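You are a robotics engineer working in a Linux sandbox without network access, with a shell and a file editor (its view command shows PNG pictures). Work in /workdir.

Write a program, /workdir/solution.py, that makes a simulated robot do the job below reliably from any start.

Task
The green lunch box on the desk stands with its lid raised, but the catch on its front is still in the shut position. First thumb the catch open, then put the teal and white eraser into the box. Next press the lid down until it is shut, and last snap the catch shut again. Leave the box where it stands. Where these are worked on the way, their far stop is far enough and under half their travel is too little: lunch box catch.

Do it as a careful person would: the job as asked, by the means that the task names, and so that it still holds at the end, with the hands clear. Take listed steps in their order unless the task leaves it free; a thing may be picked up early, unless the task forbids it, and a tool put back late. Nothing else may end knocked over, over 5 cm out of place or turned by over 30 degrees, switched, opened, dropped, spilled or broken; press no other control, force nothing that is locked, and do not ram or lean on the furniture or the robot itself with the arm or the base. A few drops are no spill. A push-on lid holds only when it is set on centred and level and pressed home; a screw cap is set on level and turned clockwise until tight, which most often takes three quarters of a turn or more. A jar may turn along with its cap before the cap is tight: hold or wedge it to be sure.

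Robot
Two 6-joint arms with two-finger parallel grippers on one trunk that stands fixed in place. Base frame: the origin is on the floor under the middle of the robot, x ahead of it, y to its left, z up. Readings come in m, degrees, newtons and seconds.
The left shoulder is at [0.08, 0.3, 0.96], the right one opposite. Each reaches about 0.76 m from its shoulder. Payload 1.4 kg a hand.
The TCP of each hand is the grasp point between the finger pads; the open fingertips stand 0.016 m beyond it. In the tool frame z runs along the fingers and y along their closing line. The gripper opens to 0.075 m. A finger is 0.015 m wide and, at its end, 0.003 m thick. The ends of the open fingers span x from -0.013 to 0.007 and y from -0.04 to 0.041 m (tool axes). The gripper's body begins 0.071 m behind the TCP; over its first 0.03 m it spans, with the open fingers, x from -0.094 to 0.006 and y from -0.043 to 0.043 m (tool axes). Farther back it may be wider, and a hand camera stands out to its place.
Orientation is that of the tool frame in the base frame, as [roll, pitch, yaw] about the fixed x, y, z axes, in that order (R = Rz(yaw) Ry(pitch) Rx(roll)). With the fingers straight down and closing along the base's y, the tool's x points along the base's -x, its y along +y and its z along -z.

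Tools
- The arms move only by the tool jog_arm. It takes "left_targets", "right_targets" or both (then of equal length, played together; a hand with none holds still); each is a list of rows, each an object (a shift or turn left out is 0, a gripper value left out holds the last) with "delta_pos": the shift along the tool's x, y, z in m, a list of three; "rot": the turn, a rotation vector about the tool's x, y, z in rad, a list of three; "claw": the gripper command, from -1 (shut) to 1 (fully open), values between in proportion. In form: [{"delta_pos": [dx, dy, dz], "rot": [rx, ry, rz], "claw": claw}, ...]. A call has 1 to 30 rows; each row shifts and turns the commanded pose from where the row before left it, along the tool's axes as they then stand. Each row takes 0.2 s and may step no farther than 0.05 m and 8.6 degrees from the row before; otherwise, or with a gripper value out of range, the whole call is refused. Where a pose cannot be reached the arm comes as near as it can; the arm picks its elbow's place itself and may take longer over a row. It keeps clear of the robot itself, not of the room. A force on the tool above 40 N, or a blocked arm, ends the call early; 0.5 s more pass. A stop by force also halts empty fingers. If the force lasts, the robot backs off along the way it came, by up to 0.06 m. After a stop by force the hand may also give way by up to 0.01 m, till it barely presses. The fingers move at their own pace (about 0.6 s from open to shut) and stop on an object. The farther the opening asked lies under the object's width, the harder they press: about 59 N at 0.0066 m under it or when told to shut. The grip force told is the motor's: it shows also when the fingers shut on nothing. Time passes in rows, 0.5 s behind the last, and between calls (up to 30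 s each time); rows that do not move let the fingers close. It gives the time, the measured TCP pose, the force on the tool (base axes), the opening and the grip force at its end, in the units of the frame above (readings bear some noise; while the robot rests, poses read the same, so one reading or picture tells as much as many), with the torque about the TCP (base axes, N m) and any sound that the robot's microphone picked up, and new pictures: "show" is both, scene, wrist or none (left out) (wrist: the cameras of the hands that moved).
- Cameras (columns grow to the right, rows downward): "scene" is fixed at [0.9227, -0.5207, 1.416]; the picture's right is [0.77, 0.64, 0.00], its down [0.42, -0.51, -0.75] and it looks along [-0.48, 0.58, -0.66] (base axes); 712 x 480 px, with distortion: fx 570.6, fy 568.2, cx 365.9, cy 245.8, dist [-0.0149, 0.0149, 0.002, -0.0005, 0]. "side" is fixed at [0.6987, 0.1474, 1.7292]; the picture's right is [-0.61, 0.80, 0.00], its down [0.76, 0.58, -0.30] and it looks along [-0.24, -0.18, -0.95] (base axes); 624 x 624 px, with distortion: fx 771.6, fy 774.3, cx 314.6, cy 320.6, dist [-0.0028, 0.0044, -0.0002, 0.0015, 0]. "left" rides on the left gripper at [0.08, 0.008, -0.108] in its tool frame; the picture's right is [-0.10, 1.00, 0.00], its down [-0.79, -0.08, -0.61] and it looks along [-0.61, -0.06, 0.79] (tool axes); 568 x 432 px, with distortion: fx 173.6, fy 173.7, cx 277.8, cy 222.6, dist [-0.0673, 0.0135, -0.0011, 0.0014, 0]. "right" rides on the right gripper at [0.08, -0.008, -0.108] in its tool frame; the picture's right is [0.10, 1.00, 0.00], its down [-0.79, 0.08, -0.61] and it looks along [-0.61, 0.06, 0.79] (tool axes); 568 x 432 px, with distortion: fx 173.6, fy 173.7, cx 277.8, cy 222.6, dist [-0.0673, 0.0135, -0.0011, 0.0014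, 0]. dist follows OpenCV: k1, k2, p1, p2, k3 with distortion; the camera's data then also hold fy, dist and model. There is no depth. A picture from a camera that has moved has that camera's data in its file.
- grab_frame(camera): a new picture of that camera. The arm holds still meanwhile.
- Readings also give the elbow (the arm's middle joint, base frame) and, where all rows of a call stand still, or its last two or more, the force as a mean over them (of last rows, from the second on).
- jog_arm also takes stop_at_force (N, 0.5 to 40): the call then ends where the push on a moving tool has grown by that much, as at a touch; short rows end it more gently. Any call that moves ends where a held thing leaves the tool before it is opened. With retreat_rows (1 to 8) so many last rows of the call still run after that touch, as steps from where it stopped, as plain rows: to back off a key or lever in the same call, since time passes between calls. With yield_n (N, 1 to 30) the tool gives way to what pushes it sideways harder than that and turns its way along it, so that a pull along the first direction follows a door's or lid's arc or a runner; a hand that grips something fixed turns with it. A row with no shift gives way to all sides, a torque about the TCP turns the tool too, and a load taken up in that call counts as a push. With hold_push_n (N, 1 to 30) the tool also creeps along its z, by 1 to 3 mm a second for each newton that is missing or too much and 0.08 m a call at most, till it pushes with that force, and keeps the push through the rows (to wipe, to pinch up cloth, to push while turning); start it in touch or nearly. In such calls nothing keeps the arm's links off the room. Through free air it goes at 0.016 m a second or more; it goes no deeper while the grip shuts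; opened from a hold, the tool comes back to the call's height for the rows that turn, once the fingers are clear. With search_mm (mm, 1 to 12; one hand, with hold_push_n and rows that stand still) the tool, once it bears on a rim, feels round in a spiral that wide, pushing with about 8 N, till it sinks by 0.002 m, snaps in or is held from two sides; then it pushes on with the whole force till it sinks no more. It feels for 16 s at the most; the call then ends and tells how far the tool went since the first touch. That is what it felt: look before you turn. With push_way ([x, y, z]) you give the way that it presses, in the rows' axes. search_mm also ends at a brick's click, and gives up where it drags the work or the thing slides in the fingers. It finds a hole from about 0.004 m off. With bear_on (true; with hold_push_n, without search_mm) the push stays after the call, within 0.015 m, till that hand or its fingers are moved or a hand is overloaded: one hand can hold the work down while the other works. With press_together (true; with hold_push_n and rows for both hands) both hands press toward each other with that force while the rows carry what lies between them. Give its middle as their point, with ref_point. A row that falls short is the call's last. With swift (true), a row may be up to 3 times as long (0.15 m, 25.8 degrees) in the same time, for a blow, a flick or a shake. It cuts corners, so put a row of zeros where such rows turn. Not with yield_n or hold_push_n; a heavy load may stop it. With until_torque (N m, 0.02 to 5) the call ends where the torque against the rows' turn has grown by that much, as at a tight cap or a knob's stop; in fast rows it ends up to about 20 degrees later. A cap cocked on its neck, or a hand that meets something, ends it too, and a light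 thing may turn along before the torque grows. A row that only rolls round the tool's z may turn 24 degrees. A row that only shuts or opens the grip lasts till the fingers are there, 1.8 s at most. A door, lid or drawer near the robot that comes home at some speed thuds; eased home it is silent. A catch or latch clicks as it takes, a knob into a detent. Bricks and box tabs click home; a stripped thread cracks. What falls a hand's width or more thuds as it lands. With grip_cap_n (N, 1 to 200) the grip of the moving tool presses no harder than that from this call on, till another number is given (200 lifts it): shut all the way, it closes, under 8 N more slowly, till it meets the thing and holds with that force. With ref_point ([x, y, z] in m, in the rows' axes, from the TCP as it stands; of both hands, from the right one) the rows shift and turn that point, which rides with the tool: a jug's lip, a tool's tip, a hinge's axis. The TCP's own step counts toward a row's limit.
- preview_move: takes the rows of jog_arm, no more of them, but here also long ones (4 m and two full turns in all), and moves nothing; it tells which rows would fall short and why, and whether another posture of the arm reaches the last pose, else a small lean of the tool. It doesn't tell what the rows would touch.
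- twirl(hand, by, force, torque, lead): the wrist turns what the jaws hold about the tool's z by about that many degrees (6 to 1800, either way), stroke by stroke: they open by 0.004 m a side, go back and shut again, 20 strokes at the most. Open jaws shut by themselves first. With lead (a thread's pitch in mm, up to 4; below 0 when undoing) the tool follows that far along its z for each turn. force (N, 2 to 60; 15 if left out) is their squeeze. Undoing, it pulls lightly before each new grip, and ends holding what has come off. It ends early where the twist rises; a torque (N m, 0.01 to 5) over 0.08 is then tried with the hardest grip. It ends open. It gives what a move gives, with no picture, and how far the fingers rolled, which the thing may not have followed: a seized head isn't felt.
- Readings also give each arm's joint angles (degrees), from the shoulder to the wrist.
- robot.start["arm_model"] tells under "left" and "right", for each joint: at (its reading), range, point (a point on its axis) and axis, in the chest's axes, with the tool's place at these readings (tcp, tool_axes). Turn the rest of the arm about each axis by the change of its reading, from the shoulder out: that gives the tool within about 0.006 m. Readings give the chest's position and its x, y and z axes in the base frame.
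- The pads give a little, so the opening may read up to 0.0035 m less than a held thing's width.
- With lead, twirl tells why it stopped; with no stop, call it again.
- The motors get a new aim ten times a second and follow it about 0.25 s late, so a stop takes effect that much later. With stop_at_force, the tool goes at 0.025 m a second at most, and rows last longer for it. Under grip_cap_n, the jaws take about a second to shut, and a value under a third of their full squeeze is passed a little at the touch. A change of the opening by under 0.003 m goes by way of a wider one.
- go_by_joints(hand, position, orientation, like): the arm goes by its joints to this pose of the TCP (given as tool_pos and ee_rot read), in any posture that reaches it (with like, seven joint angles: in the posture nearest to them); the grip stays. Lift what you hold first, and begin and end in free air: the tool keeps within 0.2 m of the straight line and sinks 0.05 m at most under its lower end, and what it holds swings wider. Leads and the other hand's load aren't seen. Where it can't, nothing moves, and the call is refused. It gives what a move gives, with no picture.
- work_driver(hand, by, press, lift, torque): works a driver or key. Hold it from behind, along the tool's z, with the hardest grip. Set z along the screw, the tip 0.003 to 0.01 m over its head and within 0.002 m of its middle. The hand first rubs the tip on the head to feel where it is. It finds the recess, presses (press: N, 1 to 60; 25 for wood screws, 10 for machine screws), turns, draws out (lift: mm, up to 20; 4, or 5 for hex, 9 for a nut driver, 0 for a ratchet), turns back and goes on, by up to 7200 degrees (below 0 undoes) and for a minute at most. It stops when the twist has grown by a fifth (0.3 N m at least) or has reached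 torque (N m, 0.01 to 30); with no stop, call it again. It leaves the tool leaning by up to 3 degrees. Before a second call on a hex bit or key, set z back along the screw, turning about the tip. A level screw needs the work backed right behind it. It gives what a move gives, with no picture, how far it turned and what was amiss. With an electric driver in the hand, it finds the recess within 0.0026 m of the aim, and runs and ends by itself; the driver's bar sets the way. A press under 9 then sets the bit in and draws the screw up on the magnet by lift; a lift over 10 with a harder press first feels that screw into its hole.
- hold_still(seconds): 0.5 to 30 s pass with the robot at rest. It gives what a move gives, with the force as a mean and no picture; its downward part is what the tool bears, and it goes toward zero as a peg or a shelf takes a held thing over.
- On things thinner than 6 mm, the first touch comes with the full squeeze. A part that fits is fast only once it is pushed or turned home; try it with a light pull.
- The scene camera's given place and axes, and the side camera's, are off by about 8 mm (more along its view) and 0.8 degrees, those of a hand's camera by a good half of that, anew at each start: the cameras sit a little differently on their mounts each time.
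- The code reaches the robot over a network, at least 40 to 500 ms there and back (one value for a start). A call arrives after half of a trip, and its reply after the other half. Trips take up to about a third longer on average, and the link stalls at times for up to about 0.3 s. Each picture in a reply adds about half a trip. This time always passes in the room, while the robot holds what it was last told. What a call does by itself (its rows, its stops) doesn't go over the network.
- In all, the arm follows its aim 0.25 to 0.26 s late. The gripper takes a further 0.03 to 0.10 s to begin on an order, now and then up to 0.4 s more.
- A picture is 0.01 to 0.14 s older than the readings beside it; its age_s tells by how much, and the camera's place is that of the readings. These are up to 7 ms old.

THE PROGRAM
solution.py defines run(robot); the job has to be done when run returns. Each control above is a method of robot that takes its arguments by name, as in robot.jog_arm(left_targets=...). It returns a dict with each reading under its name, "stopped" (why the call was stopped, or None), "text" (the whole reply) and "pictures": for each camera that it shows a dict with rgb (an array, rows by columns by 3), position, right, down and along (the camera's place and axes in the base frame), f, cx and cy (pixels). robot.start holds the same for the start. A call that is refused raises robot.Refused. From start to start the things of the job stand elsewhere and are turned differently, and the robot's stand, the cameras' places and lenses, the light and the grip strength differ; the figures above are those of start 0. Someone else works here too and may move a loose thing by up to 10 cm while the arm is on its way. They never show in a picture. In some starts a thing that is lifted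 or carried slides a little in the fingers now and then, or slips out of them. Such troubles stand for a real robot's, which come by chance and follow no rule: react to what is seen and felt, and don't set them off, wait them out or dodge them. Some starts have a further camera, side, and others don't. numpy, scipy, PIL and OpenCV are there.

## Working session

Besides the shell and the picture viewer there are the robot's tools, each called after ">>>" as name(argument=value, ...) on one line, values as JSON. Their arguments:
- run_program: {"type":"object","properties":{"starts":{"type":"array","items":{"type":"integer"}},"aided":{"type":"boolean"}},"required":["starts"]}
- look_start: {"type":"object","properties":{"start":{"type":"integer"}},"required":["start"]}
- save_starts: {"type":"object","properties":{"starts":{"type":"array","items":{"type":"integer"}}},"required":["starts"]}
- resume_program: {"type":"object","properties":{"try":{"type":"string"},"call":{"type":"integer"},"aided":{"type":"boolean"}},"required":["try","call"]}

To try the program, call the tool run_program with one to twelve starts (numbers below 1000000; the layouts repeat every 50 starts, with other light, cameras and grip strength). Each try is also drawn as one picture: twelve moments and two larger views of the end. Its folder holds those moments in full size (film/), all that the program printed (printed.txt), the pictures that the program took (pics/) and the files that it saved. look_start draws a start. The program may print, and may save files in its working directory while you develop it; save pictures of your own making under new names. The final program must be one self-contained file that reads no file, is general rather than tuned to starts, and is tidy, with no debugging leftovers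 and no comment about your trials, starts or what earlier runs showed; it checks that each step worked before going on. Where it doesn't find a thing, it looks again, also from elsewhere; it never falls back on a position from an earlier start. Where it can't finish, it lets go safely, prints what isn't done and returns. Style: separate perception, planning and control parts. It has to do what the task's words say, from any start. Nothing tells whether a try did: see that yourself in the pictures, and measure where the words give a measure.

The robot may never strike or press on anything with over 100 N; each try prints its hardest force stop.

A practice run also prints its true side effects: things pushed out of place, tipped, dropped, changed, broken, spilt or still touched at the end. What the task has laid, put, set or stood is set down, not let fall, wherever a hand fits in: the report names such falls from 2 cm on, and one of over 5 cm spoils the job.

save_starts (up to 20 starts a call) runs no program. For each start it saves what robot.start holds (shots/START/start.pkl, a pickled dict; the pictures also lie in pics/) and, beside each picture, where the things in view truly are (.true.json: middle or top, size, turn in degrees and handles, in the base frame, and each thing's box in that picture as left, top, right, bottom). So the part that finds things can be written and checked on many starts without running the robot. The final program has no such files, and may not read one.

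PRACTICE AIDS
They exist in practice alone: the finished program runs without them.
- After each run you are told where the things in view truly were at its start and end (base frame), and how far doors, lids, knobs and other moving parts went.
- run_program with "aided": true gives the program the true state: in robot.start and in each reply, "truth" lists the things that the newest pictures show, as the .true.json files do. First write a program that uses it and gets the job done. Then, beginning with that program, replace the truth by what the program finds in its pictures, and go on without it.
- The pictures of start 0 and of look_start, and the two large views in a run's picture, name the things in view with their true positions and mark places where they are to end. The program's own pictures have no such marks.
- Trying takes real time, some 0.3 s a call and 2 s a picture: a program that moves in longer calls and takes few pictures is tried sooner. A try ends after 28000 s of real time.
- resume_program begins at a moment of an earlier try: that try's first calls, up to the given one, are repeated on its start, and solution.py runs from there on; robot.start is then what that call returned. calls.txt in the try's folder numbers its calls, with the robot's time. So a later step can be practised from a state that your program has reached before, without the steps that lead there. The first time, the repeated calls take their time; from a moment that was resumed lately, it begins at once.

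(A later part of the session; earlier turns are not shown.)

```bash
cd /workdir && for r in runs/005_start8 runs/006_start8 runs/007_start8; do echo "== $r"; cut -c1-210 $r/printed.txt | head -n 26; done
```

```text
== runs/005_start8
 r 1.1 lag [-1.8  0.9 -6.8] F [ 0.  -0.5 -2.9] op 0.0749 
 r 2.9 lag [-0.5 -0.1 -1.5] F [3.2 0.4 0.6] op 0.0749 
mount [-4.75 -1.75  0.    0.    0.    0.  ] 0.7692837120219521
 r 8.0 lag [-3.   0.9  2.6] F [-6.6 -2.9  0.5] op 0.0001 
  LOOK  tip [-63.1  -3.7  88.3] dp [ 0.3 -4.5 -4.1] dR [ 0.1  1.7 -0.2] n 118 med 0.12 | box ([0.515, -0.15, 0.781], -90.0, 0) lid 75.0 catch 0.0
 r 9.2 lag [2.1 1.3 5.9] F [ 0.2 -0.3  1.1] op 0.0001 
  LOOK  tip [-51.6   0.1  76.5] dp [ 1.5 -5.8 -3.6] dR [ 0.2  1.7 -0.3] n 132 med 0.09 | box ([0.515, -0.15, 0.781], -90.0, 0) lid 75.0 catch 0.0
 r 11.2 lag [3.1 0.  6.1] F [-1.  -0.6  2.5] op 0.0001 
  LOOK  tip [-57.1  -2.1  50. ] dp [ 1.2 -6.9 -3.9] dR [ 0.2  1.6 -0.4] n 124 med 0.11 | box ([0.515, -0.15, 0.781], -90.0, 0) lid 75.0 catch 0.0
 r 12.3 lag [ 3.4 -0.4  4.9] F [ 0.5 -0.8  1. ] op 0.0001 
  LOOK  tip [-59.5  -0.7  47.8] dp [ 1.3 -7.3 -3.9] dR [ 0.2  1.6 -0.2] n 125 med 0.13 | box ([0.515, -0.15, 0.781], -90.0, 0) lid 75.1 catch 0.0
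 r 13.3 lag [ 7.  -0.1  3.7] F [3.3 1.2 1.2] op 0.0001 
  LOOK  tip [-58.7  -0.3  46.3] dp [ 1.4 -7.3 -4.3] dR [ 0.1  1.7 -0.2] n 125 med 0.14 | box ([0.515, -0.15, 0.781], -90.0, 0) lid 75.4 catch 0.2
 r 14.4 lag [9.8 0.4 3.7] F [6.7 2.5 0.5] op 0.0001 
  LOOK  tip [-58.5  -0.3  45.9] dp [ 1.6 -7.7 -4.7] dR [ 0.1  1.6 -0.3] n 123 med 0.15 | box ([0.515, -0.15, 0.781], -90.0, 0) lid 75.7 catch 0.4
 r 15.5 lag [12.3  0.7  3.4] F [5.1 0.8 0.3] op 0.0001 
  LOOK  tip [-58.5  -0.3  46. ] dp [ 2.  -8.  -4.3] dR [ 0.1  1.5 -0.2] n 121 med 0.15 | box ([0.515, -0.15, 0.781], -90.0, 0) lid 79.1 catch 0.5
 r 16.5 lag [11.8  1.1  4.2] F [5.6 1.5 0.7] op 0.0001 
  LOOK  tip [-58.8  -0.6  46.8] dp [ 1.2 -8.7 -4.4] dR [0.1 1.6 0.1] n 118 med 0.16 | box ([0.511, -0.15, 0.781], -90.0, 0) lid 105.0 catch 0.5
 r 17.6 lag [12.7  1.1  4.8] F [ 4.   1.2 -0.5] op 0.0001 
  LOOK  tip [-58.9  -0.4  47.1] dp [ 2.1 -8.6 -4.6] dR [0.1 1.5 0. ] n 119 med 0.21 | box ([0.51, -0.15, 0.781], -90.0, 0) lid 105.0 catch 0.4
 r 18.6 lag [12.2  1.3  4.8] F [4.3 0.7 0.9] op 0.0001 
  LOOK  tip [-59.1  -0.6  47.3] dp [ 1.5 -9.  -4.4] dR [0.2 1.5 0.3] n 117 med 0.2 | box ([0.506, -0.15, 0.781], -90.0, 0) lid 105.0 catch 0.5
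 r 19.7 lag [13.9  1.3  5. ] F [5.3 0.7 1.5] op 0.0001 
  LOOK  tip [-59.2  -0.5  47.5] dp [ 1.5 -7.9 -4.5] dR [0.1 1.4 0.2] n 118 med 0.22 | box ([0.505, -0.149, 0.781], -90.0, 0) lid 105.0 catch 0.6
 r 20.7 lag [13.4  1.8  5.3] F [ 6.6  2.  -1.2] op 0.0001 
== runs/006_start8
 l 1.1 lag [-2.5  0.7 -6.5] F [-3.9  0.4 -2.2] op 0.075 
 l 4.1 lag [0.6 2.5 4.7] F [ 2.2 -2.1  0.9] op 0.075 
mount [ 0.75  2.25 -2.5   0.    0.    0.  ] 0.8150366596126023
 l 9.3 lag [-1.1  4.5  2.7] F [-6.   6.3  1.3] op 0.0 
  LOOK  tip [-34.   78.3  89.4] dp [-3.8 -6.3  6.3] dR [-1.2 -2.8  2.3] n 129 med 0.1 | box ([0.515, -0.15, 0.781], -90.0, 0) lid 75.0 catch 0.0
 l 11.5 lag [-0.3 -0.9  4.8] F [-9.9  7.8  1.6] op 0.0 
  LOOK  tip [-1.4 56.9 33.2] dp [-5.2 -8.5  4.5] dR [-1.1 -3.3  2.3] n 139 med 0.18 | box ([0.515, -0.15, 0.781], -90.0, 0) lid 75.0 catch 0.0
 l 13.3 lag [-1.1 -1.5  4.6] F [-4.9  2.1  1.3] op 0.0 
  LOOK  tip [-0.  58.3  9. ] dp [-4.2 -8.6  3.8] dR [-1.1 -3.6  2.3] n 132 med 0.23 | box ([0.515, -0.15, 0.781], -90.0, 0) lid 75.0 catch 0.0
 l 14.5 lag [ 1.3 -2.5  9.8] F [ 0.2 -0.5  1.6] op 0.0 
  LOOK  tip [ 1.5 57.1  5. ] dp [-4.1 -8.9  3.9] dR [-1.2 -3.5  2.3] n 133 med 0.23 | box ([0.515, -0.15, 0.781], -90.0, 0) lid 75.0 catch 0.0
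 l 15.9 lag [ 4.7 -5.6 19. ] F [-4.5  2.9  5.2] op 0.0 
  LOOK  tip [ 2.1 56.6  5.6] dp [-5.  -8.4  5.2] dR [-1.3 -3.1  2.7] n 143 med 0.43 | box ([0.517, -0.152, 0.781], -90.0, 0) lid 90.3 catch 0.0
 l 17.4 lag [ 10.6 -10.4  29.3] F [-7.9  5.8  6.4] op 0.0 
  LOOK  tip [ 1.5 56.8  5.9] dp [-5.5 -7.5  6.3] dR [-1.4 -2.3  1.8] n 119 med 0.38 | box ([0.525, -0.159, 0.781], -91.0, 0) lid 105.0 catch 0.0
 r 18.6 lag [-2.1  1.  -6.4] F [-4.8  0.5 -2.3] op 0.0749 
 r 20.3 lag [ 0.3 -2.3 -2. ] F [7.4 1.1 0.9] op 0.0749 
mount [-6.5  -0.25  2.75  0.    0.    0.  ] 0.7873713407726006
 r 25.2 lag [-2.3 -2.1  1.3] F [-5.6 -2.7  0.2] op 0.0001 
  LOOK  tip [-74.2  -0.8  89.8] dp [-1.2 -6.5 -1.3] dR [-0.   2.  -0.3] n 96 med 0.16 | box ([0.525, -0.159, 0.781], -91.0, 0) lid 105.0 catch 0.0
 r 26.8 lag [-3.9  1.2  0.4] F [-0.6 -0.1  0.4] op 0.0001 
  LOOK  tip [-57.3   2.3  69.8] dp [-2.3 -5.3 -1.9] dR [0. 2. 0.] n 116 med 0.17 | box ([0.525, -0.159, 0.781], -91.0, 0) lid 105.0 catch 0.0
 r 28.4 lag [ 3.3  2.6 11.6] F [1.8 0.1 2.1] op 0.0001 
  LOOK  tip [-47.7   0.9  62.1] dp [-0.6 -6.  -1.1] dR [ 0.2  2.1 -0.1] n 119 med 0.18 | box ([0.526, -0.159, 0.781], -91.0, 0) lid 105.0 catch 0.0
 r 29.5 lag [2.9 0.6 6.5] F [0.8 0.  2.8] op 0.0001 
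  LOOK  tip [-52.4  -1.6  56.3] dp [-0.8 -6.4 -1.8] dR [-0.   2.  -0.1] n 119 med 0.16 | box ([0.526, -0.159, 0.781], -91.0, 0) lid 105.0 catch 0.0
== runs/007_start8
 l 1.1 lag [-2.5  0.7 -6.5] F [-3.9  0.4 -2.2] op 0.075 
 l 3.9 lag [-2.3  5.4  1.5] F [-8.7  4.5 -0.3] op 0.0001 
 l 5.2 lag [1.8 1.7 7.2] F [1.1 0.5 3.1] op 0.0001 
 l 6.6 lag [2.5 1.2 7.9] F [-2.8  2.   3.8] op 0.0001 
 l 8.1 lag [ 3.2  0.3 12.6] F [-3.5  2.1  4.8] op 0.0001 
 l 9.5 lag [ 6.1 -1.2 26.8] F [-8.3  4.8 10.6] op 0.0001 
 l 10.9 lag [11.1 -3.5 40.7] F [-14.3   7.8  16.8] op 0.0001 
 l 12.4 lag [11.5 -4.  26.4] F [-4.6  3.8  8.3] op 0.0001 
 l 13.8 lag [11.3 -4.1 12.3] F [ 3.2 -0.3  1.8] op 0.0001 
 l 15.2 lag [ 5.3 -1.  -1.9] F [ 2.1 -1.5 -1.2] op 0.0001 
 l 16.5 lag [ -0.5   2.1 -10.1] F [-0.8  0.5 -1.5] op 0.0001 
 l 18.7 lag [ 2.8 -1.9 -6.2] F [ 7.1 -1.4 -0.8] op 0.0001 
 l 20.0 lag [ 1.4 -0.8  3.8] F [ 0.1 -0.1  2.4] op 0.0001 
 l 21.4 lag [ 1.3 -1.3  4.9] F [-0.2 -0.3  2.5] op 0.0001 
 l 22.9 lag [ 1.5 -1.  19.1] F [-5.6  0.6  9.8] op 0.0001 
 l 24.3 lag [ 1.5 -0.9 33.6] F [-6.6  0.8 17.5] op 0.0001 
 l 25.8 lag [ 1.7 -0.6 48.1] F [-9.9  1.4 26.3] op 0.0001 
 l 27.2 lag [ 1.7 -0.7 33.5] F [-6.9  1.3 19.3] op 0.0001 
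 l 28.6 lag [ 1.6 -0.9 18.9] F [-2.8  0.   9.9] op 0.0001 
 l 30.1 lag [ 1.6 -1.1  4.4] F [-2.  -0.6  1. ] op 0.0001 
 l 31.3 lag [-1.  -0.5 -4.4] F [-1.3 -0.4 -2.4] op 0.0001 
 l 33.3 lag [-0.2  1.3 -4.8] F [ 6.4 -2.6 -1.2] op 0.0001 
 l 34.6 lag [ 1.5 -0.3  4.7] F [1.2 0.8 2.3] op 0.0001 
 l 36.0 lag [ 1.3 -0.4  3.8] F [1.9 0.2 1. ] op 0.0001 
 l 37.5 lag [ 2.2  0.7 11.7] F [-3.3 -0.3  6.5] op 0.0001 
 l 38.9 lag [ 2.4  0.8 25.2] F [-9.6 -2.1 14.8] op 0.0001 
```

```bash
cd /workdir && ls && wc -l src/*.py && cat src/1_models.py
```

```text
dev
pics
runs
shots
solution.py
src
start0
  275 src/1_models.py
  563 src/2_perception.py
  428 src/3_planning.py
  185 src/4_control.py
  398 src/5_task.py
 1849 total
"""Open the lunch box's catch, put the eraser in, shut the lid and snap the catch shut.

Lengths are in metres, angles in degrees and forces in newtons. The box frame has its
origin on the desk under the middle of the box, x toward the hinge, y left and z up.
"""
import contextlib
import functools
import itertools
from typing import NamedTuple

import cv2
import numpy as np
from scipy.ndimage import gaussian_filter1d, map_coordinates
from scipy.spatial.distance import cdist
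from scipy.spatial.transform import Rotation

SIDES = ("left", "right")
UP = np.array([0.0, 0.0, 1.0])


class Retry(Exception):
    """This attempt at a step has failed; the step may be begun again after a new look."""


class GiveUp(Exception):
    """The job cannot be carried on safely."""


# --------------------------------------------------------------------------------------
# Geometry
# --------------------------------------------------------------------------------------

def turn(vector):
    """Rotation matrix of a rotation vector in radians."""
    return cv2.Rodrigues(np.array(vector, float))[0]


def turn_vector(matrix):
    return Rotation.from_matrix(matrix).as_rotvec()


def squared(matrix):
    """The rotation nearest to a matrix of rounded axes."""
    return Rotation.from_matrix(matrix).as_matrix()


def about_y(angle):
    return turn([0.0, np.radians(angle), 0.0])


def about_z(angle):
    return turn([0.0, 0.0, np.radians(angle)])


def aim(azimuth, tilt, roll=0.0):
    """Tool axes with the fingers leaning by tilt from straight down toward azimuth."""
    return about_z(azimuth) @ about_y(180.0 - tilt) @ about_z(roll)


def unit(vectors):
    return vectors / (np.linalg.norm(vectors, axis=-1, keepdims=True) + 1e-12)


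def millimetres(*values):
    return np.array(values, float) / 1000.0


class Pose:
    """A rigid placement: origin p and axes R."""

    def __init__(self, p, R):
        self.p, self.R = np.array(p, float), R

    @classmethod
    def putting(cls, point, target, R):
        """The pose with axes R that puts its own point at target."""
        return cls(target - R @ point, R)

    def __matmul__(self, other):
        return Pose(self.out(other.p), self.R @ other.R)

    def out(self, points):
        return np.asarray(points) @ self.R.T + self.p

    def into(self, points):
        return (points - self.p) @ self.R

    def inverse(self):
        return Pose(-self.p @ self.R, self.R.T)

    def shifted(self, shift):
        return Pose(self.p + shift, self.R)

    def nudged(self, change):
        """Shifted by change[:3] and turned about its origin by change[3:] radians."""
        return Pose(self.p + change[:3], turn(change[3:]) @ self.R)

    def toward(self, other, share):
        swing = turn(share * turn_vector(other.R @ self.R.T))
        return Pose(self.p + share * (other.p - self.p), swing @ self.R)

    def gap(self, other):
        """Distance and angle to another pose."""
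        angle = np.linalg.norm(turn_vector(other.R @ self.R.T))
        return np.linalg.norm(other.p - self.p), np.degrees(angle)


def cuboid(low, high):
    return np.array(list(itertools.product(*zip(low, high))), float)


def rounded_ring(half_x, half_y, radius, z):
    """Points along a level rectangle with round corners."""
    points = []
    for quarter, (sx, sy) in enumerate([(1, 1), (-1, 1), (-1, -1), (1, -1)]):
        for angle in np.radians(90 * quarter + np.linspace(0, 90, 7)):
            points.append([sx * (half_x - radius) + radius * np.cos(angle),
                           sy * (half_y - radius) + radius * np.sin(angle), z])
    return np.array(points)


# --------------------------------------------------------------------------------------
# Models of the things and of the robot
# --------------------------------------------------------------------------------------

DESK_HEIGHT = 0.76
FLOOR, RIM, LID_TOP = millimetres(2.5, 43, 74)
HINGE, PIVOT = millimetres(71, 0, 44), millimetres(-72, 0, 30)
LID_TRAVEL, CATCH_TRAVEL = 105.0, 80.0
BODY = np.vstack([rounded_ring(69, 105, 25, 43), rounded_ring(62.9, 98.9, 24, 6),
                  rounded_ring(60, 96, 20, 0)]) / 1000
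LID_PARTS = [np.vstack([rounded_ring(68.5, 105, 25, 45.2), rounded_ring(65.6, 102, 22, 68.2),
                        rounded_ring(58, 94.4, 19, 73.8)]) / 1000 - millimetres(1.2, 0, 0),
             cuboid((-75.3, -32.7, 47.2), (-66, 32.7, 52.2)) / 1000]
CATCH_PARTS = [cuboid((-78, -15.8, 28), (-76, 15.8, 59.4)) / 1000,
               cuboid((-85.8, -15.8, 57.4), (-71.2, 15.8, 59.4)) / 1000]

ERASER_LENGTH, ERASER_WIDTH, ERASER_HEIGHT = millimetres(62, 22, 12)
SLEEVE_FROM, SLEEVE_TO = millimetres(-30.5, 9.5)
ERASER_BODY = cuboid((-ERASER_LENGTH / 2, -ERASER_WIDTH / 2, 0),
                     (ERASER_LENGTH / 2, ERASER_WIDTH / 2, ERASER_HEIGHT))

FULL_OPENING = 0.075
TIP = millimetres(1, 0, 15)
FINGER_EDGES = [(millimetres(-3.8, -0.5, 14.8), millimetres(-44.6, 1.7, -28), 14),
                (millimetres(6, 2.7, 13.8), millimetres(5.8, 7.5, -12.1), 6),
                (millimetres(5.8, 7.5, -12.1), millimetres(7, 24.4, -55.2), 10)]


def lid_pose(angle):
    return Pose.putting(HINGE, HINGE, about_y(angle))


def catch_pose(angle):
    return Pose.putting(PIVOT, PIVOT, about_y(-angle))


def box_solids(lid, catch):
    """Corners of the convex parts of the box, in the box frame."""
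    lid, catch = lid_pose(lid), catch_pose(catch)
    return [BODY] + [lid.out(p) for p in LID_PARTS] + [catch.out(p) for p in CATCH_PARTS]


def beads(first, last, count):
    """Spheres (x, y, z, radius) strung between two that are given in millimetres."""
    return np.linspace(first, last, count) / 1000


FINGER = np.vstack([beads((3, 1.5, 14, 2), (2, 4, -12, 4), 6),
                    beads((1, 5, -18, 5), (-4, 12, -58, 12), 5),
                    beads((-3, 1.5, 14, 2), (-43, 3, -28, 3), 8),
                    beads((-46, 5, -35, 5), (-72, 12, -60, 12), 4),
                    beads((-15, 5, -18, 5), (-40, 12, -58, 12), 4)])
PALM = np.vstack([beads((x, -41, z, 9), (x, 41, z, 9), 6) for x in (-89, 1) for z in (-73, -97)]
                 + [beads((-68, y, -84, 17), (-20, y, -84, 17), 3) for y in (-33, 33)])
WRIST = np.vstack([millimetres(-84, 0, -115, 22), beads((-44, 0, -125, 34), (-44, 0, -230, 50), 4)])
CAMERA_STALK = np.vstack([beads((-10, 0, -120, 8), (70, 0, -118, 8), 6),
                          millimetres(87, 0, -117, 20)])
HAND_BODY = np.vstack([PALM, WRIST, CAMERA_STALK])
BEAM_ZONE = millimetres((-50, -450, 774), (193, 450, 885))


def finger_spheres(opening):
    finger = FINGER + [0, opening / 2, 0, 0]
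    return [finger, finger * [1, -1, 1, 1]]


def placed(pose, spheres):
    return np.c_[pose.out(spheres[:, :3]), spheres[:, 3]]


class Chain:
    """Kinematics of one arm: a swivel, three parallel hinges, a wrist yaw and a roll."""

    JOINTS = [0, 1, 3, 4, 5, 6]

    def __init__(self, start, side):
        model = start["arm_model"][side]
        chest = Pose(start["chest position"], np.array(start["chest axes"]).T)
        self.side = side
        self.zero = np.array(model["at"])[self.JOINTS]
        self.limits = np.array(model["range"])[self.JOINTS]
        self.axes = unit(np.array(model["axis"])[self.JOINTS] @ chest.R.T)
        self.points = chest.out(np.array(model["point"])[self.JOINTS])
        self.tool = chest @ Pose(model["tcp"], squared(np.array(model["tool_axes"]).T))

        hinge, yaw, roll = self.axes[[1, 4, 5]]
        self.wrist = self.points[5] + roll * ((self.points[4] - self.points[5]) @ roll)
        self.plane = squared(np.array([yaw, hinge, np.cross(yaw, hinge)]).T)
        self.yaw_offset = np.arcsin(-roll @ hinge)
        self.roll_axes = self.tool.R.T @ self.plane @ turn([self.yaw_offset, 0, 0])

    def frames(self, q):
        """The tool's pose, and each joint's axis with a point on it."""
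        R, p, axes, points = np.eye(3), np.zeros(3), [], []
        for axis, point, angle in zip(self.axes, self.points, np.radians(q - self.zero)):
            axes.append(R @ axis)
            points.append(R @ point + p)
            R = R @ turn(axis * angle)
            p = points[-1] - R @ point
        return Pose(p, R) @ self.tool, np.array(axes), np.array(points)

    def forward(self, q):
        return self.frames(q)[0]

    def inverse(self, pose):
        """Joint angles for a pose; out of reach, the elbow comes out straight."""
        base, wrist = self.points[0], pose.out(self.tool.into(self.wrist))
        swivel = np.radians(self.azimuth(wrist) - self.azimuth(self.wrist))
        unswivel = turn([0, 0, -swivel])
        M = self.plane.T @ unswivel @ pose.R @ self.roll_axes
        pitch, roll = np.arctan2(M[0, 2], M[2, 2]), np.arctan2(M[1, 0], M[1, 1])
        yaw = np.arcsin(np.clip(-M[1, 2], -1, 1)) - self.yaw_offset

        points = np.vstack([self.points[1:4], self.wrist, unswivel @ (wrist - base) + base])
        shoulder, elbow, cuff, rest, goal = points @ self.plane @ [1j, 0, 1]
        upper, fore = elbow - shoulder, cuff - elbow
        span = goal - (rest - cuff) * np.exp(1j * pitch) - shoulder
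        cosine = (abs(span) ** 2 - abs(upper) ** 2 - abs(fore) ** 2) / (2 * abs(upper * fore))
        bend = np.arccos(np.clip(cosine, -1, 1)) - np.angle(fore / upper)
        lean = np.angle(span / (upper + fore * np.exp(1j * bend)))
        return self.zero + np.degrees([swivel * self.axes[0, 2], lean, bend,
                                       pitch - lean - bend, yaw, roll])

    def spare(self, q):
        """How far each joint is from its nearer limit."""
        return np.minimum(q - self.limits[:, 0], self.limits[:, 1] - q)

    def tip_levers(self, q):
        """Joint torques per newton at the fingertips."""
        tool, axes, points = self.frames(q)
        return np.cross(axes, tool.out(TIP) - points)

    def link_spheres(self, q):
        """Spheres of the shoulder, the two long links and the motor beside the wrist."""
        tool, axes, points = self.frames(q)
        wrist = tool.out(self.tool.into(self.wrist))
        ends = [points[1:3], points[2:4], (wrist, wrist + 0.07 * axes[4])]
        share = np.arange(6)[:, None] / 5
        return [np.r_[points[1], 0.08][None]] + [np.c_[a + share * (b - a), np.full(6, 0.038)]
                                                 for a, b in ends]

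    def azimuth(self, point):
        """Bearing of a point from the arm's base."""
        x, y = point[:2] - self.points[0, :2]
        return np.degrees(np.arctan2(y, x))

    def read_tool(self, reading):
        axes = Rotation.from_euler("xyz", reading[self.side + "_ee_rot"], degrees=True)
        return Pose(reading[self.side + "_tool_pos"], axes.as_matrix())

    def read_joints(self, reading):
        return self.inverse(self.read_tool(reading))
```

```bash
cd /workdir && cat src/3_planning.py
```

```text
# --------------------------------------------------------------------------------------
# Planning
# --------------------------------------------------------------------------------------

def wall_distance(points, low, high, inset):
    """Distance to the thin, round-cornered wall of the box or the lid."""
    corner = np.abs(points[:, :2]) - (0.044, 0.080)
    outward = (np.linalg.norm(np.maximum(corner, 0), axis=1)
               + np.minimum(corner.max(1), 0) - 0.025)
    share = np.clip((points[:, 2] - low) / (high - low), 0, 1)
    across = np.abs(outward + inset[0] + share * (inset[1] - inset[0])) - 0.0015
    beyond = np.maximum(low - points[:, 2], points[:, 2] - high)
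    return np.hypot(np.maximum(across, 0), np.maximum(beyond, 0))


def block_distance(points, low, high):
    return np.linalg.norm(points - np.clip(points, low, high), axis=1)


def separation(first, second):
    """Least room between two sets of spheres."""
    return (cdist(first[:, :3], second[:, :3]) - first[:, 3:] - second[:, 3]).min()


def resting(point, R, opening=0.0):
    """The pose with axes R whose lower fingertip rests on a level face at a point."""
    height = 0.001 + 0.005 * abs(R[2, 0]) + (0.002 + opening / 2) * abs(R[2, 1])
    return Pose.putting(TIP, point + height * UP, R)


def outward_sign(side):
    return 1 if side == "left" else -1


def other_side(side):
    return SIDES[side == "left"]


class Stop:
    """A tool pose to be passed, with the state of the hand and the lid at that moment.

    The first `touching` metres of the fingers are meant to meet the box.
    """

    def __init__(self, pose=None, opening=0.0, touching=0.0, lid=None, load=np.zeros((0, 4))):
        self.pose, self.opening, self.touching = pose, opening, touching
        self.lid, self.load = lid, load


class Plan:
    """Named stops of one arm in the frame of a thing, and what they cost."""

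    def __init__(self, side, cost, grip=None, **stops):
        self.side, self.cost, self.grip, self.stops = side, cost, grip, stops
        self.joints = None

    def __getitem__(self, name):
        return self.stops[name].pose


class Grip(NamedTuple):
    """How a hand holds the eraser: its tilt when that lies level, and across which side."""

    side: str
    tilt: float
    lengthwise: bool

    def load(self):
        """Spheres of the eraser in the tool frame once the fingers have squared it."""
        level = aim(0, self.tilt)
        half = 0.022 * level[1 if self.lengthwise else 0]
        middle = TIP + 0.002 * level[2]
        return np.c_[np.linspace(middle - half, middle + half, 5), np.full(5, 0.012)]

    def release_opening(self):
        return FULL_OPENING if self.lengthwise else ERASER_WIDTH + 0.016


class Planner:
    """Chooses postures and routes that the arms reach and that keep them clear."""

    HOOK = millimetres(-70.5, 0, 59.4)
    LID_RIM = millimetres(-69.7, 0, 45.2)
    LID_BACK = millimetres((-75.3, 0, 52.2), (-66.8, 0, 68.2), (-59.1, 0, 73.8))
    SEARCH_PLACES = millimetres((0, 0, 0), (-30, 190, 0), (90, 200, 0), (-30, 330, 0),
                                (-140, 60, 0), (-140, -60, 0), (-30, -190, 0))
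    TIPPING_GAP = 0.05
    CARRY_HEIGHT = 0.062
    LEAST_SPARE = np.array([6, 6, 22, 6, 15, 6])
    EASY_SPARE = np.array([20, 20, 50, 20, 35, 20])

    def __init__(self, world):
        self.world, self.tried = world, []

    def arm_spheres(self, side, q, stop):
        hand = np.vstack(finger_spheres(stop.opening) + [HAND_BODY, stop.load])
        return np.vstack([placed(self.world.tool(side, q), hand)]
                         + self.world.chains[side].link_spheres(q))

    def beam_clearance(self, side, q):
        """Room to the zone round the robot's beam that it will not let a hand enter.

        The robot goes by its own readings there, so this room is surer and counts double.
        """
        hand = self.world.chains[side].forward(q).out(HAND_BODY[:, :3])
        return 2 * (block_distance(hand, *BEAM_ZONE).min() - 0.002)

    def clearance(self, side, q, stop, other=None):
        """Least room between an arm and the desk, the box, the beam and the other arm."""
        world = self.world
        spheres, tool = self.arm_spheres(side, q, stop), world.tool(side, q)
        behind_tip = np.maximum(TIP[2] - tool.into(spheres[:, :3])[:, 2], 0)
        local, radii = world.box().into(spheres[:, :3]), spheres[:, 3]
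        in_lid = lid_pose(world.lid if stop.lid is None else stop.lid).into(local)
        in_catch = catch_pose(world.catch).into(local)
        box = np.min([wall_distance(local, 0.0, RIM, (0.0085, 0.0015)),
                      wall_distance(in_lid, 0.045, LID_TOP, (0.0015, 0.005)),
                      block_distance(in_lid, (-0.062, -0.096, 0.071), (0.06, 0.096, LID_TOP)),
                      block_distance(in_lid, LID_PARTS[1][0], LID_PARTS[1][-1]),
                      block_distance(in_catch, CATCH_PARTS[0][0], CATCH_PARTS[0][-1]),
                      block_distance(in_catch, CATCH_PARTS[1][0], CATCH_PARTS[1][-1])], axis=0)
        room = min((box - radii)[behind_tip >= stop.touching].min(),
                   (local[:, 2] - radii)[behind_tip > 0.05].min(), self.beam_clearance(side, q))
        return room if other is None else min(room, separation(spheres, other) - 0.01)

    def rate(self, plan, frame):
        """Solve a plan's stops; add to its cost for strain, tight places and earlier failure."""
        stops, plan.joints, spare = list(plan.stops.values()), [], np.inf
        for stop in stops:
            plan.joints.append(self.world.joints_for(plan.side, frame @ stop.pose))
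            spare = np.minimum(spare, self.world.chains[plan.side].spare(plan.joints[-1]))
            if np.any(spare < self.LEAST_SPARE):
                return False
        checks = list(zip(plan.joints, stops))[::-1]
        for a, b, first, second in zip(plan.joints, plan.joints[1:], stops, stops[1:]):
            count = 1 + int(np.linalg.norm(second.pose.p - first.pose.p) / 0.022)
            stop = max(first, second, key=lambda stop: stop.touching)
            checks += [(a + (b - a) * k / count, stop) for k in range(1, count)]
        room = np.inf
        for q, stop in checks:
            room = min(room, self.clearance(plan.side, q, stop))
            if room < 0.002:
                return False
        plan.cost += np.sum((np.maximum(self.EASY_SPARE - spare, 0) / 15) ** 2)
        plan.cost += (max(0.016 - room, 0) / 0.006) ** 2
        plan.cost += sum(np.abs(plan.joints[-1] - other.joints[-1]).max() < 6
                         for other in self.tried if other.side == plan.side)
        return True

    def best(self, plans, frame, count=1):
        """The cheapest feasible plans."""
        chosen = []
        for plan in sorted(plans, key=lambda plan: plan.cost):
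            if len(chosen) >= count and plan.cost >= chosen[-1].cost:
                break
            if self.rate(plan, frame):
                chosen = sorted(chosen + [plan], key=lambda plan: plan.cost)[:count]
        return chosen

    def best_pair(self, holds, works):
        """The cheapest plans to hold and to work that keep out of each other's way."""
        box, working = self.world.box(), {}
        for side in SIDES:
            working[side] = [
                (plan, np.vstack([self.arm_spheres(side, q, Stop()) for q in plan.joints[::2]]))
                for plan in self.best(works(side), box, count=20)]
        least, chosen = np.inf, None
        for hold in sorted(itertools.chain(*map(holds, SIDES)), key=lambda plan: plan.cost):
            partners = working[other_side(hold.side)]
            if partners and hold.cost + partners[0][0].cost < least and self.rate(hold, box):
                spheres = self.arm_spheres(hold.side, hold.joints[-1], Stop())
                for work, swept in partners:
                    if hold.cost + work.cost >= least:
                        break
                    room = separation(spheres, swept)
                    cost = hold.cost + work.cost + (max(0.035 - room, 0) / 0.01) ** 2
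                    if room > 0.01 and cost < least:
                        least, chosen = cost, (hold, work)
        if chosen is None:
            raise Retry("the two hands cannot both reach the box")
        return chosen

    def bearing(self, side, point):
        """The heading, in the box frame, along which an arm reaches a point of that frame."""
        world = self.world
        return world.chains[side].azimuth(world.box().out(point)) - world.box_yaw

    def presses(self, side, places, height):
        """Ways to bear down with the shut fingertips on a level face of the box."""
        sign, on_lid = outward_sign(side), height > RIM
        for x, y in places:
            point = np.array([x, sign * y, height])
            bearing = self.bearing(side, point)
            for swing, tilt, roll in itertools.product((-15, 0, 15, 30), range(20, 61, 10),
                                                       (0, -45, 45, -90, 90)):
                R = aim(bearing - sign * swing, tilt, roll)
                press, lid = resting(point, R), 0.0 if on_lid else None
                rise = (max(RIM - height, 0) + 0.03) * UP - 0.025 * R[:, 2]
                cost = (swing / 25) ** 2 + (tilt / 40) ** 2 + (roll / 120) ** 2 + (y / 0.08) ** 2
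                yield Plan(side, cost, above=Stop(press.shifted(rise), lid=lid),
                           near=Stop(press.shifted(0.015 * UP), lid=lid),
                           press=Stop(press, touching=0.035 * on_lid, lid=lid))

    def floor_holds(self, side):
        places = itertools.product((-0.025, -0.01, 0.01), (0.025, 0.045, 0.065))
        return self.presses(side, places, FLOOR)

    def lid_holds(self, side):
        return self.presses(side, itertools.product((-0.035, -0.015), (0.03, 0.06)), LID_TOP)

    def catch_openings(self, side):
        """Ways to hook the shut fingers behind the catch and lay it over."""
        plate = catch_pose(CATCH_TRAVEL).out(millimetres(-76, 0, 51))
        for heading, tilt in itertools.product(range(-40, 41, 10), range(15, 61, 5)):
            R = aim(heading, tilt)
            hook = Pose.putting(millimetres(6, 0, 2), self.HOOK, R)
            flat = Pose.putting(TIP, plate, R)
            cost = (heading / 18) ** 2 + ((tilt - 20) / 25) ** 2
            yield Plan(side, cost,
                       above=Stop(hook.shifted(millimetres(0, 0, 45))),
                       behind=Stop(hook.shifted(millimetres(7, 0, 4)), touching=0.04),
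                       hook=Stop(hook, touching=0.04),
                       over=Stop(flat.shifted(millimetres(0, 0, 16)), touching=0.06),
                       flat=Stop(flat, touching=0.06))

    def catch_closings(self, side):
        """Ways to wedge the shut fingers under the catch, raise it and push it home."""
        path = dict(before=(-130, 26), low=(-118, 11), under=(-95, 11), rising=(-96, 30),
                    upright=(-91, 43), home=(-80, 50))
        for heading, tilt, roll in itertools.product(range(-30, 31, 10), range(35, 61, 5),
                                                     (-90, 90)):
            R = aim(heading, tilt, roll)
            cost = (heading / 15) ** 2 + ((tilt - 52) / 12) ** 2
            yield Plan(side, cost, **{
                name: Stop(Pose.putting(TIP, millimetres(x, 0, z), R), touching=0.05, lid=0.0)
                for name, (x, z) in path.items()})

    def behind_lid(self, R, angle, corner, gap):
        """The pose whose upper finger passes by a gap over a corner of the lid's front."""
        along, upper = R[:, 2], R[:, 1] * np.sign(R[2, 1])
        point = lid_pose(angle).out(self.LID_BACK[corner])
        return Pose.putting(TIP, point + 0.017 * along + (gap - self.TIPPING_GAP / 2) * upper, R)

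    def under_lid(self, R, angle, depth):
        """The pose whose lower finger carries the lid's rim, so far behind its tip."""
        along, upper = R[:, 2], R[:, 1] * np.sign(R[2, 1])
        rim = lid_pose(angle).out(self.LID_RIM)
        return Pose.putting(TIP, rim + depth * along + FULL_OPENING / 2 * upper, R)

    def lid_closings(self, side, bite):
        """Ways to straddle the lid's edge, tip it forward and lower it on one finger."""
        start, gap = self.world.lid, self.TIPPING_GAP
        for heading, first, last, roll in itertools.product(
                range(-20, 21, 10), range(30, 81, 5), (50, 58, 66), (-90, 90)):
            def axes(angle):
                return aim(heading, np.interp(angle, (10, start), (last, first)), roll)

            R = axes(start)
            corner = np.argmax(lid_pose(start).out(self.LID_BACK) @ (R[:, 1] * np.sign(R[2, 1])))
            around = self.behind_lid(R, start, corner, 0.012)
            stops = dict(before=Stop(around.shifted(-0.07 * R[:, 2]), gap),
                         around=Stop(around, gap))
            for angle in np.arange(start, 52, -7):
                pose = self.behind_lid(axes(angle), angle, corner, -bite)
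                stops[f"tip {angle:.0f}"] = Stop(pose, gap, 0.085, angle)
            for angle, depth in ((32, 20), (22, 17), (12, 14), (6, 11)):
                pose = self.under_lid(axes(angle), angle, depth / 1000)
                stops[f"lower {angle}"] = Stop(pose, FULL_OPENING, 0.085, angle)
            stops["out"] = Stop(pose.shifted(millimetres(-25, 0, 5)), FULL_OPENING, 0.085, 0.0)
            cost = (heading / 10) ** 2 + ((first - 40) / 15) ** 2 + ((last - 56) / 12) ** 2
            yield Plan(side, cost, **stops)

    def grasps(self, eraser):
        """Ways to take the eraser across its width or its length, in its own frame."""
        yaw = np.degrees(np.arctan2(eraser.R[1, 0], eraser.R[0, 0]))
        for side, swing, tilt in itertools.product(SIDES, range(-70, 71, 5), range(0, 71, 5)):
            heading = self.world.chains[side].azimuth(eraser.p) - yaw + swing
            skew = abs((heading + 90) % 180 - 90)
            lengthwise = skew > 45
            skew = 90 - skew if lengthwise else skew
            if skew <= (8 if lengthwise else 40):
                opening = FULL_OPENING if lengthwise else 0.045 + 0.0005 * skew
                past_middle = 0.004 * np.sin(np.radians(tilt)) * about_z(heading)[:, 0]
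                pose = resting(past_middle, aim(heading, tilt))
                cost = ((skew / 12) ** 2 + (swing / 40) ** 2 + ((tilt - 20) / 25) ** 2
                        + 3 * lengthwise)
                yield Plan(side, cost, Grip(side, tilt, lengthwise),
                           above=Stop(pose.shifted(self.CARRY_HEIGHT * UP), opening),
                           down=Stop(pose, opening))

    def puts(self, grip, places, leans):
        """Ways to set the held eraser down at places of the box frame."""
        load, opening = grip.load(), grip.release_opening()
        for point, cost in places:
            bearing = self.bearing(grip.side, point)
            for swing, (pitch, roll) in itertools.product((-30, -15, 0, 15, 30), leans):
                R = aim(bearing + swing, grip.tilt + pitch, roll)
                pose = resting(point + 0.0004 * abs(pitch) * UP, R, opening)
                awkward = (swing / 40) ** 2 + (pitch / 8) ** 2 + (roll / 12) ** 2
                yield Plan(grip.side, cost + awkward, grip,
                           above=Stop(pose.shifted(self.CARRY_HEIGHT * UP), opening, load=load),
                           down=Stop(pose, opening, load=load))

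    def put_in_box(self, grip):
        """The best way to set the held eraser on the floor of the box, or None."""
        places = [(np.array([x, y, FLOOR]), (x / 0.04) ** 2 + (y / 0.1) ** 2)
                  for x in (-0.02, 0.0, 0.018) for y in (-0.04, -0.02, 0.0, 0.02, 0.04, 0.055)]
        leans = [(pitch, 0) for pitch in (-20, -10, 0, 5, 10, 20)]
        return next(iter(self.best(self.puts(grip, places, leans), self.world.box())), None)

    def transfer(self, eraser, put_in_box):
        """The cheapest grasp that has a put to follow, with their cost, or None."""
        least, chosen = np.inf, None
        for grasp in sorted(self.grasps(eraser), key=lambda plan: plan.cost):
            if grasp.cost < least and self.rate(grasp, eraser) and grasp.cost < least:
                put = put_in_box(grasp.grip)
                if put and grasp.cost + put.cost < least:
                    least, chosen = grasp.cost + put.cost, grasp
        return chosen and (least, chosen)

    def put_on_desk(self, grip, put_in_box):
        """The best way to leave the eraser beside the box for a better grasp, or None."""
        box, options = self.world.box(), []
        places = [(box.into(box.p + (x, outward_sign(grip.side) * y, 0)), 0.0)
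                  for x in (-0.025, 0.0) for y in (0.18, 0.22)]
        for put in self.best(self.puts(grip, places, [(0, 0)]), box, count=20):
            tool = box @ put["down"]
            yaw = np.degrees(np.arctan2(tool.R[1, 1], tool.R[0, 1])) + 90 * (not grip.lengthwise)
            lying = Pose([*tool.out(TIP)[:2], self.world.desk], about_z(yaw))
            onward = self.transfer(lying, put_in_box)
            if onward:
                put.cost += onward[0]
                options.append(put)
        return min(options, key=lambda put: put.cost, default=None)

    def grasp(self, put_in_box):
        """The best grasp of the eraser, if need be one for setting it down on the way."""
        eraser = self.world.eraser()
        direct = self.transfer(eraser, put_in_box)
        if direct:
            return direct[1]
        for grasp in self.best(self.grasps(eraser), eraser, count=4):
            if self.put_on_desk(grasp.grip, put_in_box):
                return grasp
        raise Retry("the eraser is out of reach")

    def detours(self, side, start, goal):
        """Lists of poses that an arm may go by, the least roundabout first."""
        world = self.world
        first, last = world.tool(side, start), world.tool(side, goal)
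        middle = Pose((first.p + last.p) / 2, world.tool(side, (start + goal) / 2).R)
        ways = np.array([UP, -world.box().R[:, 0], [0, outward_sign(side), 0]])
        amounts = itertools.product((0, 0.02, 0.045, 0.08, 0.14), (0, 0.05, 0.1),
                                    (0, 0.07, 0.16, 0.24))
        for shift in sorted(np.array(list(amounts)) @ ways, key=np.linalg.norm):
            ends = [first.shifted(shift), last.shifted(shift)]
            for detour in ([middle.shifted(shift)], ends[:1], ends[1:], ends):
                yield detour, np.linalg.norm(shift)

    def route(self, side, start, goal, stop, other):
        """Joint waypoints from start to goal that keep clear, by a detour if need be."""
        world, direct = self.world, [] if len(stop.load) else [([], 0.0)]
        wanted = min(0.013 if len(stop.load) else 0.025,
                     *(self.clearance(side, q, stop, other) - 0.002 for q in (start, goal)))
        lowest = min(world.tool(side, q).p[2] for q in (start, goal)) - 0.01
        best_room, best_path = min(wanted - 0.005, 0.0), None
        for detour, size in itertools.chain(direct, self.detours(side, start, goal)):
            path = [start] + [world.joints_for(side, pose) for pose in detour] + [goal]
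            if any(np.any(world.chains[side].spare(q) < self.LEAST_SPARE) for q in path[1:-1]):
                continue
            room = np.inf
            for q in np.vstack([np.linspace(a, b, 2 + int(np.abs(b - a).max() / 2.5))
                                for a, b in zip(path, path[1:])]):
                room = min(room, self.clearance(side, q, stop, other),
                           wanted + world.tool(side, q).p[2] - lowest)
                if room <= best_room:
                    break
            if room > best_room:
                best_room, best_path = room, path[1:]
            if best_path and best_room >= wanted - 2 * size * abs(wanted):
                break
        if best_path is None:
            raise Retry(f"the {side} arm finds no clear route")
        return best_path

    def standoff(self, side, stop, other):
        """The joint angles a little short of a stop, where the arm's error does no harm."""
        box = self.world.box()
        options = [self.world.joints_for(side, box @ stop.pose.shifted(millimetres(x, 0, z)))
                   for x, z in ((-12, 12), (-6, 14), (0, 17))]
        return max(options, key=lambda q: min(self.clearance(side, q, stop, other), 0.02))

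    def way_out(self, side, q, stop, other):
        """The end of a straight move that takes a hand away from whatever is near it."""
        world, tool = self.world, self.world.tool(side, q)
        back = -world.box().R[:, 0]

        def room(shift):
            path = [world.joints_for(side, tool.shifted(share * shift))
                    for share in np.linspace(0.15, 1, 7)]
            if world.chains[side].spare(path[-1]).min() < 3:
                return -np.inf
            rooms = [self.clearance(side, q, stop, other) for q in path]
            return min(rooms) + 0.2 * min(rooms[-1], 0.03)

        shifts = [0.065 * UP, 0.065 * UP + 0.02 * back, -0.08 * tool.R[:, 2],
                  0.04 * UP + 0.05 * back, 0.01 * UP + 0.06 * back, 0.01 * UP + 0.035 * back]
        return tool.shifted(max(shifts, key=room))

    def rest(self, side, height=0.17, inward=5):
        """The joint angles at which an arm waits, clear of the work."""
        sign = outward_sign(side)
        pose = Pose([0.33, sign * 0.36, self.world.desk + height], aim(-sign * inward, 10))
        return self.world.joints_for(side, pose)

    def lookout(self, point):
        """A pose of either hand from which its camera sees a point of the desk, or None."""
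        plans = []
        for side, swing, tilt, beyond, height in itertools.product(
                SIDES, (0, -25, 25), (10, 20, 30, 40), (0.0, -0.04, -0.08), (0.1, 0.15)):
            heading = self.world.chains[side].azimuth(point) + swing
            tip = point + height * UP + beyond * about_z(heading)[:, 0]
            cost = (swing / 25) ** 2 + (tilt / 25) ** 2 + (beyond / 0.06) ** 2 + 10 * height
            pose = Pose.putting(TIP, tip, aim(heading, tilt))
            plans.append(Plan(side, cost, look=Stop(pose, FULL_OPENING)))
        return next(iter(self.best(plans, Pose(np.zeros(3), np.eye(3)))), None)
```

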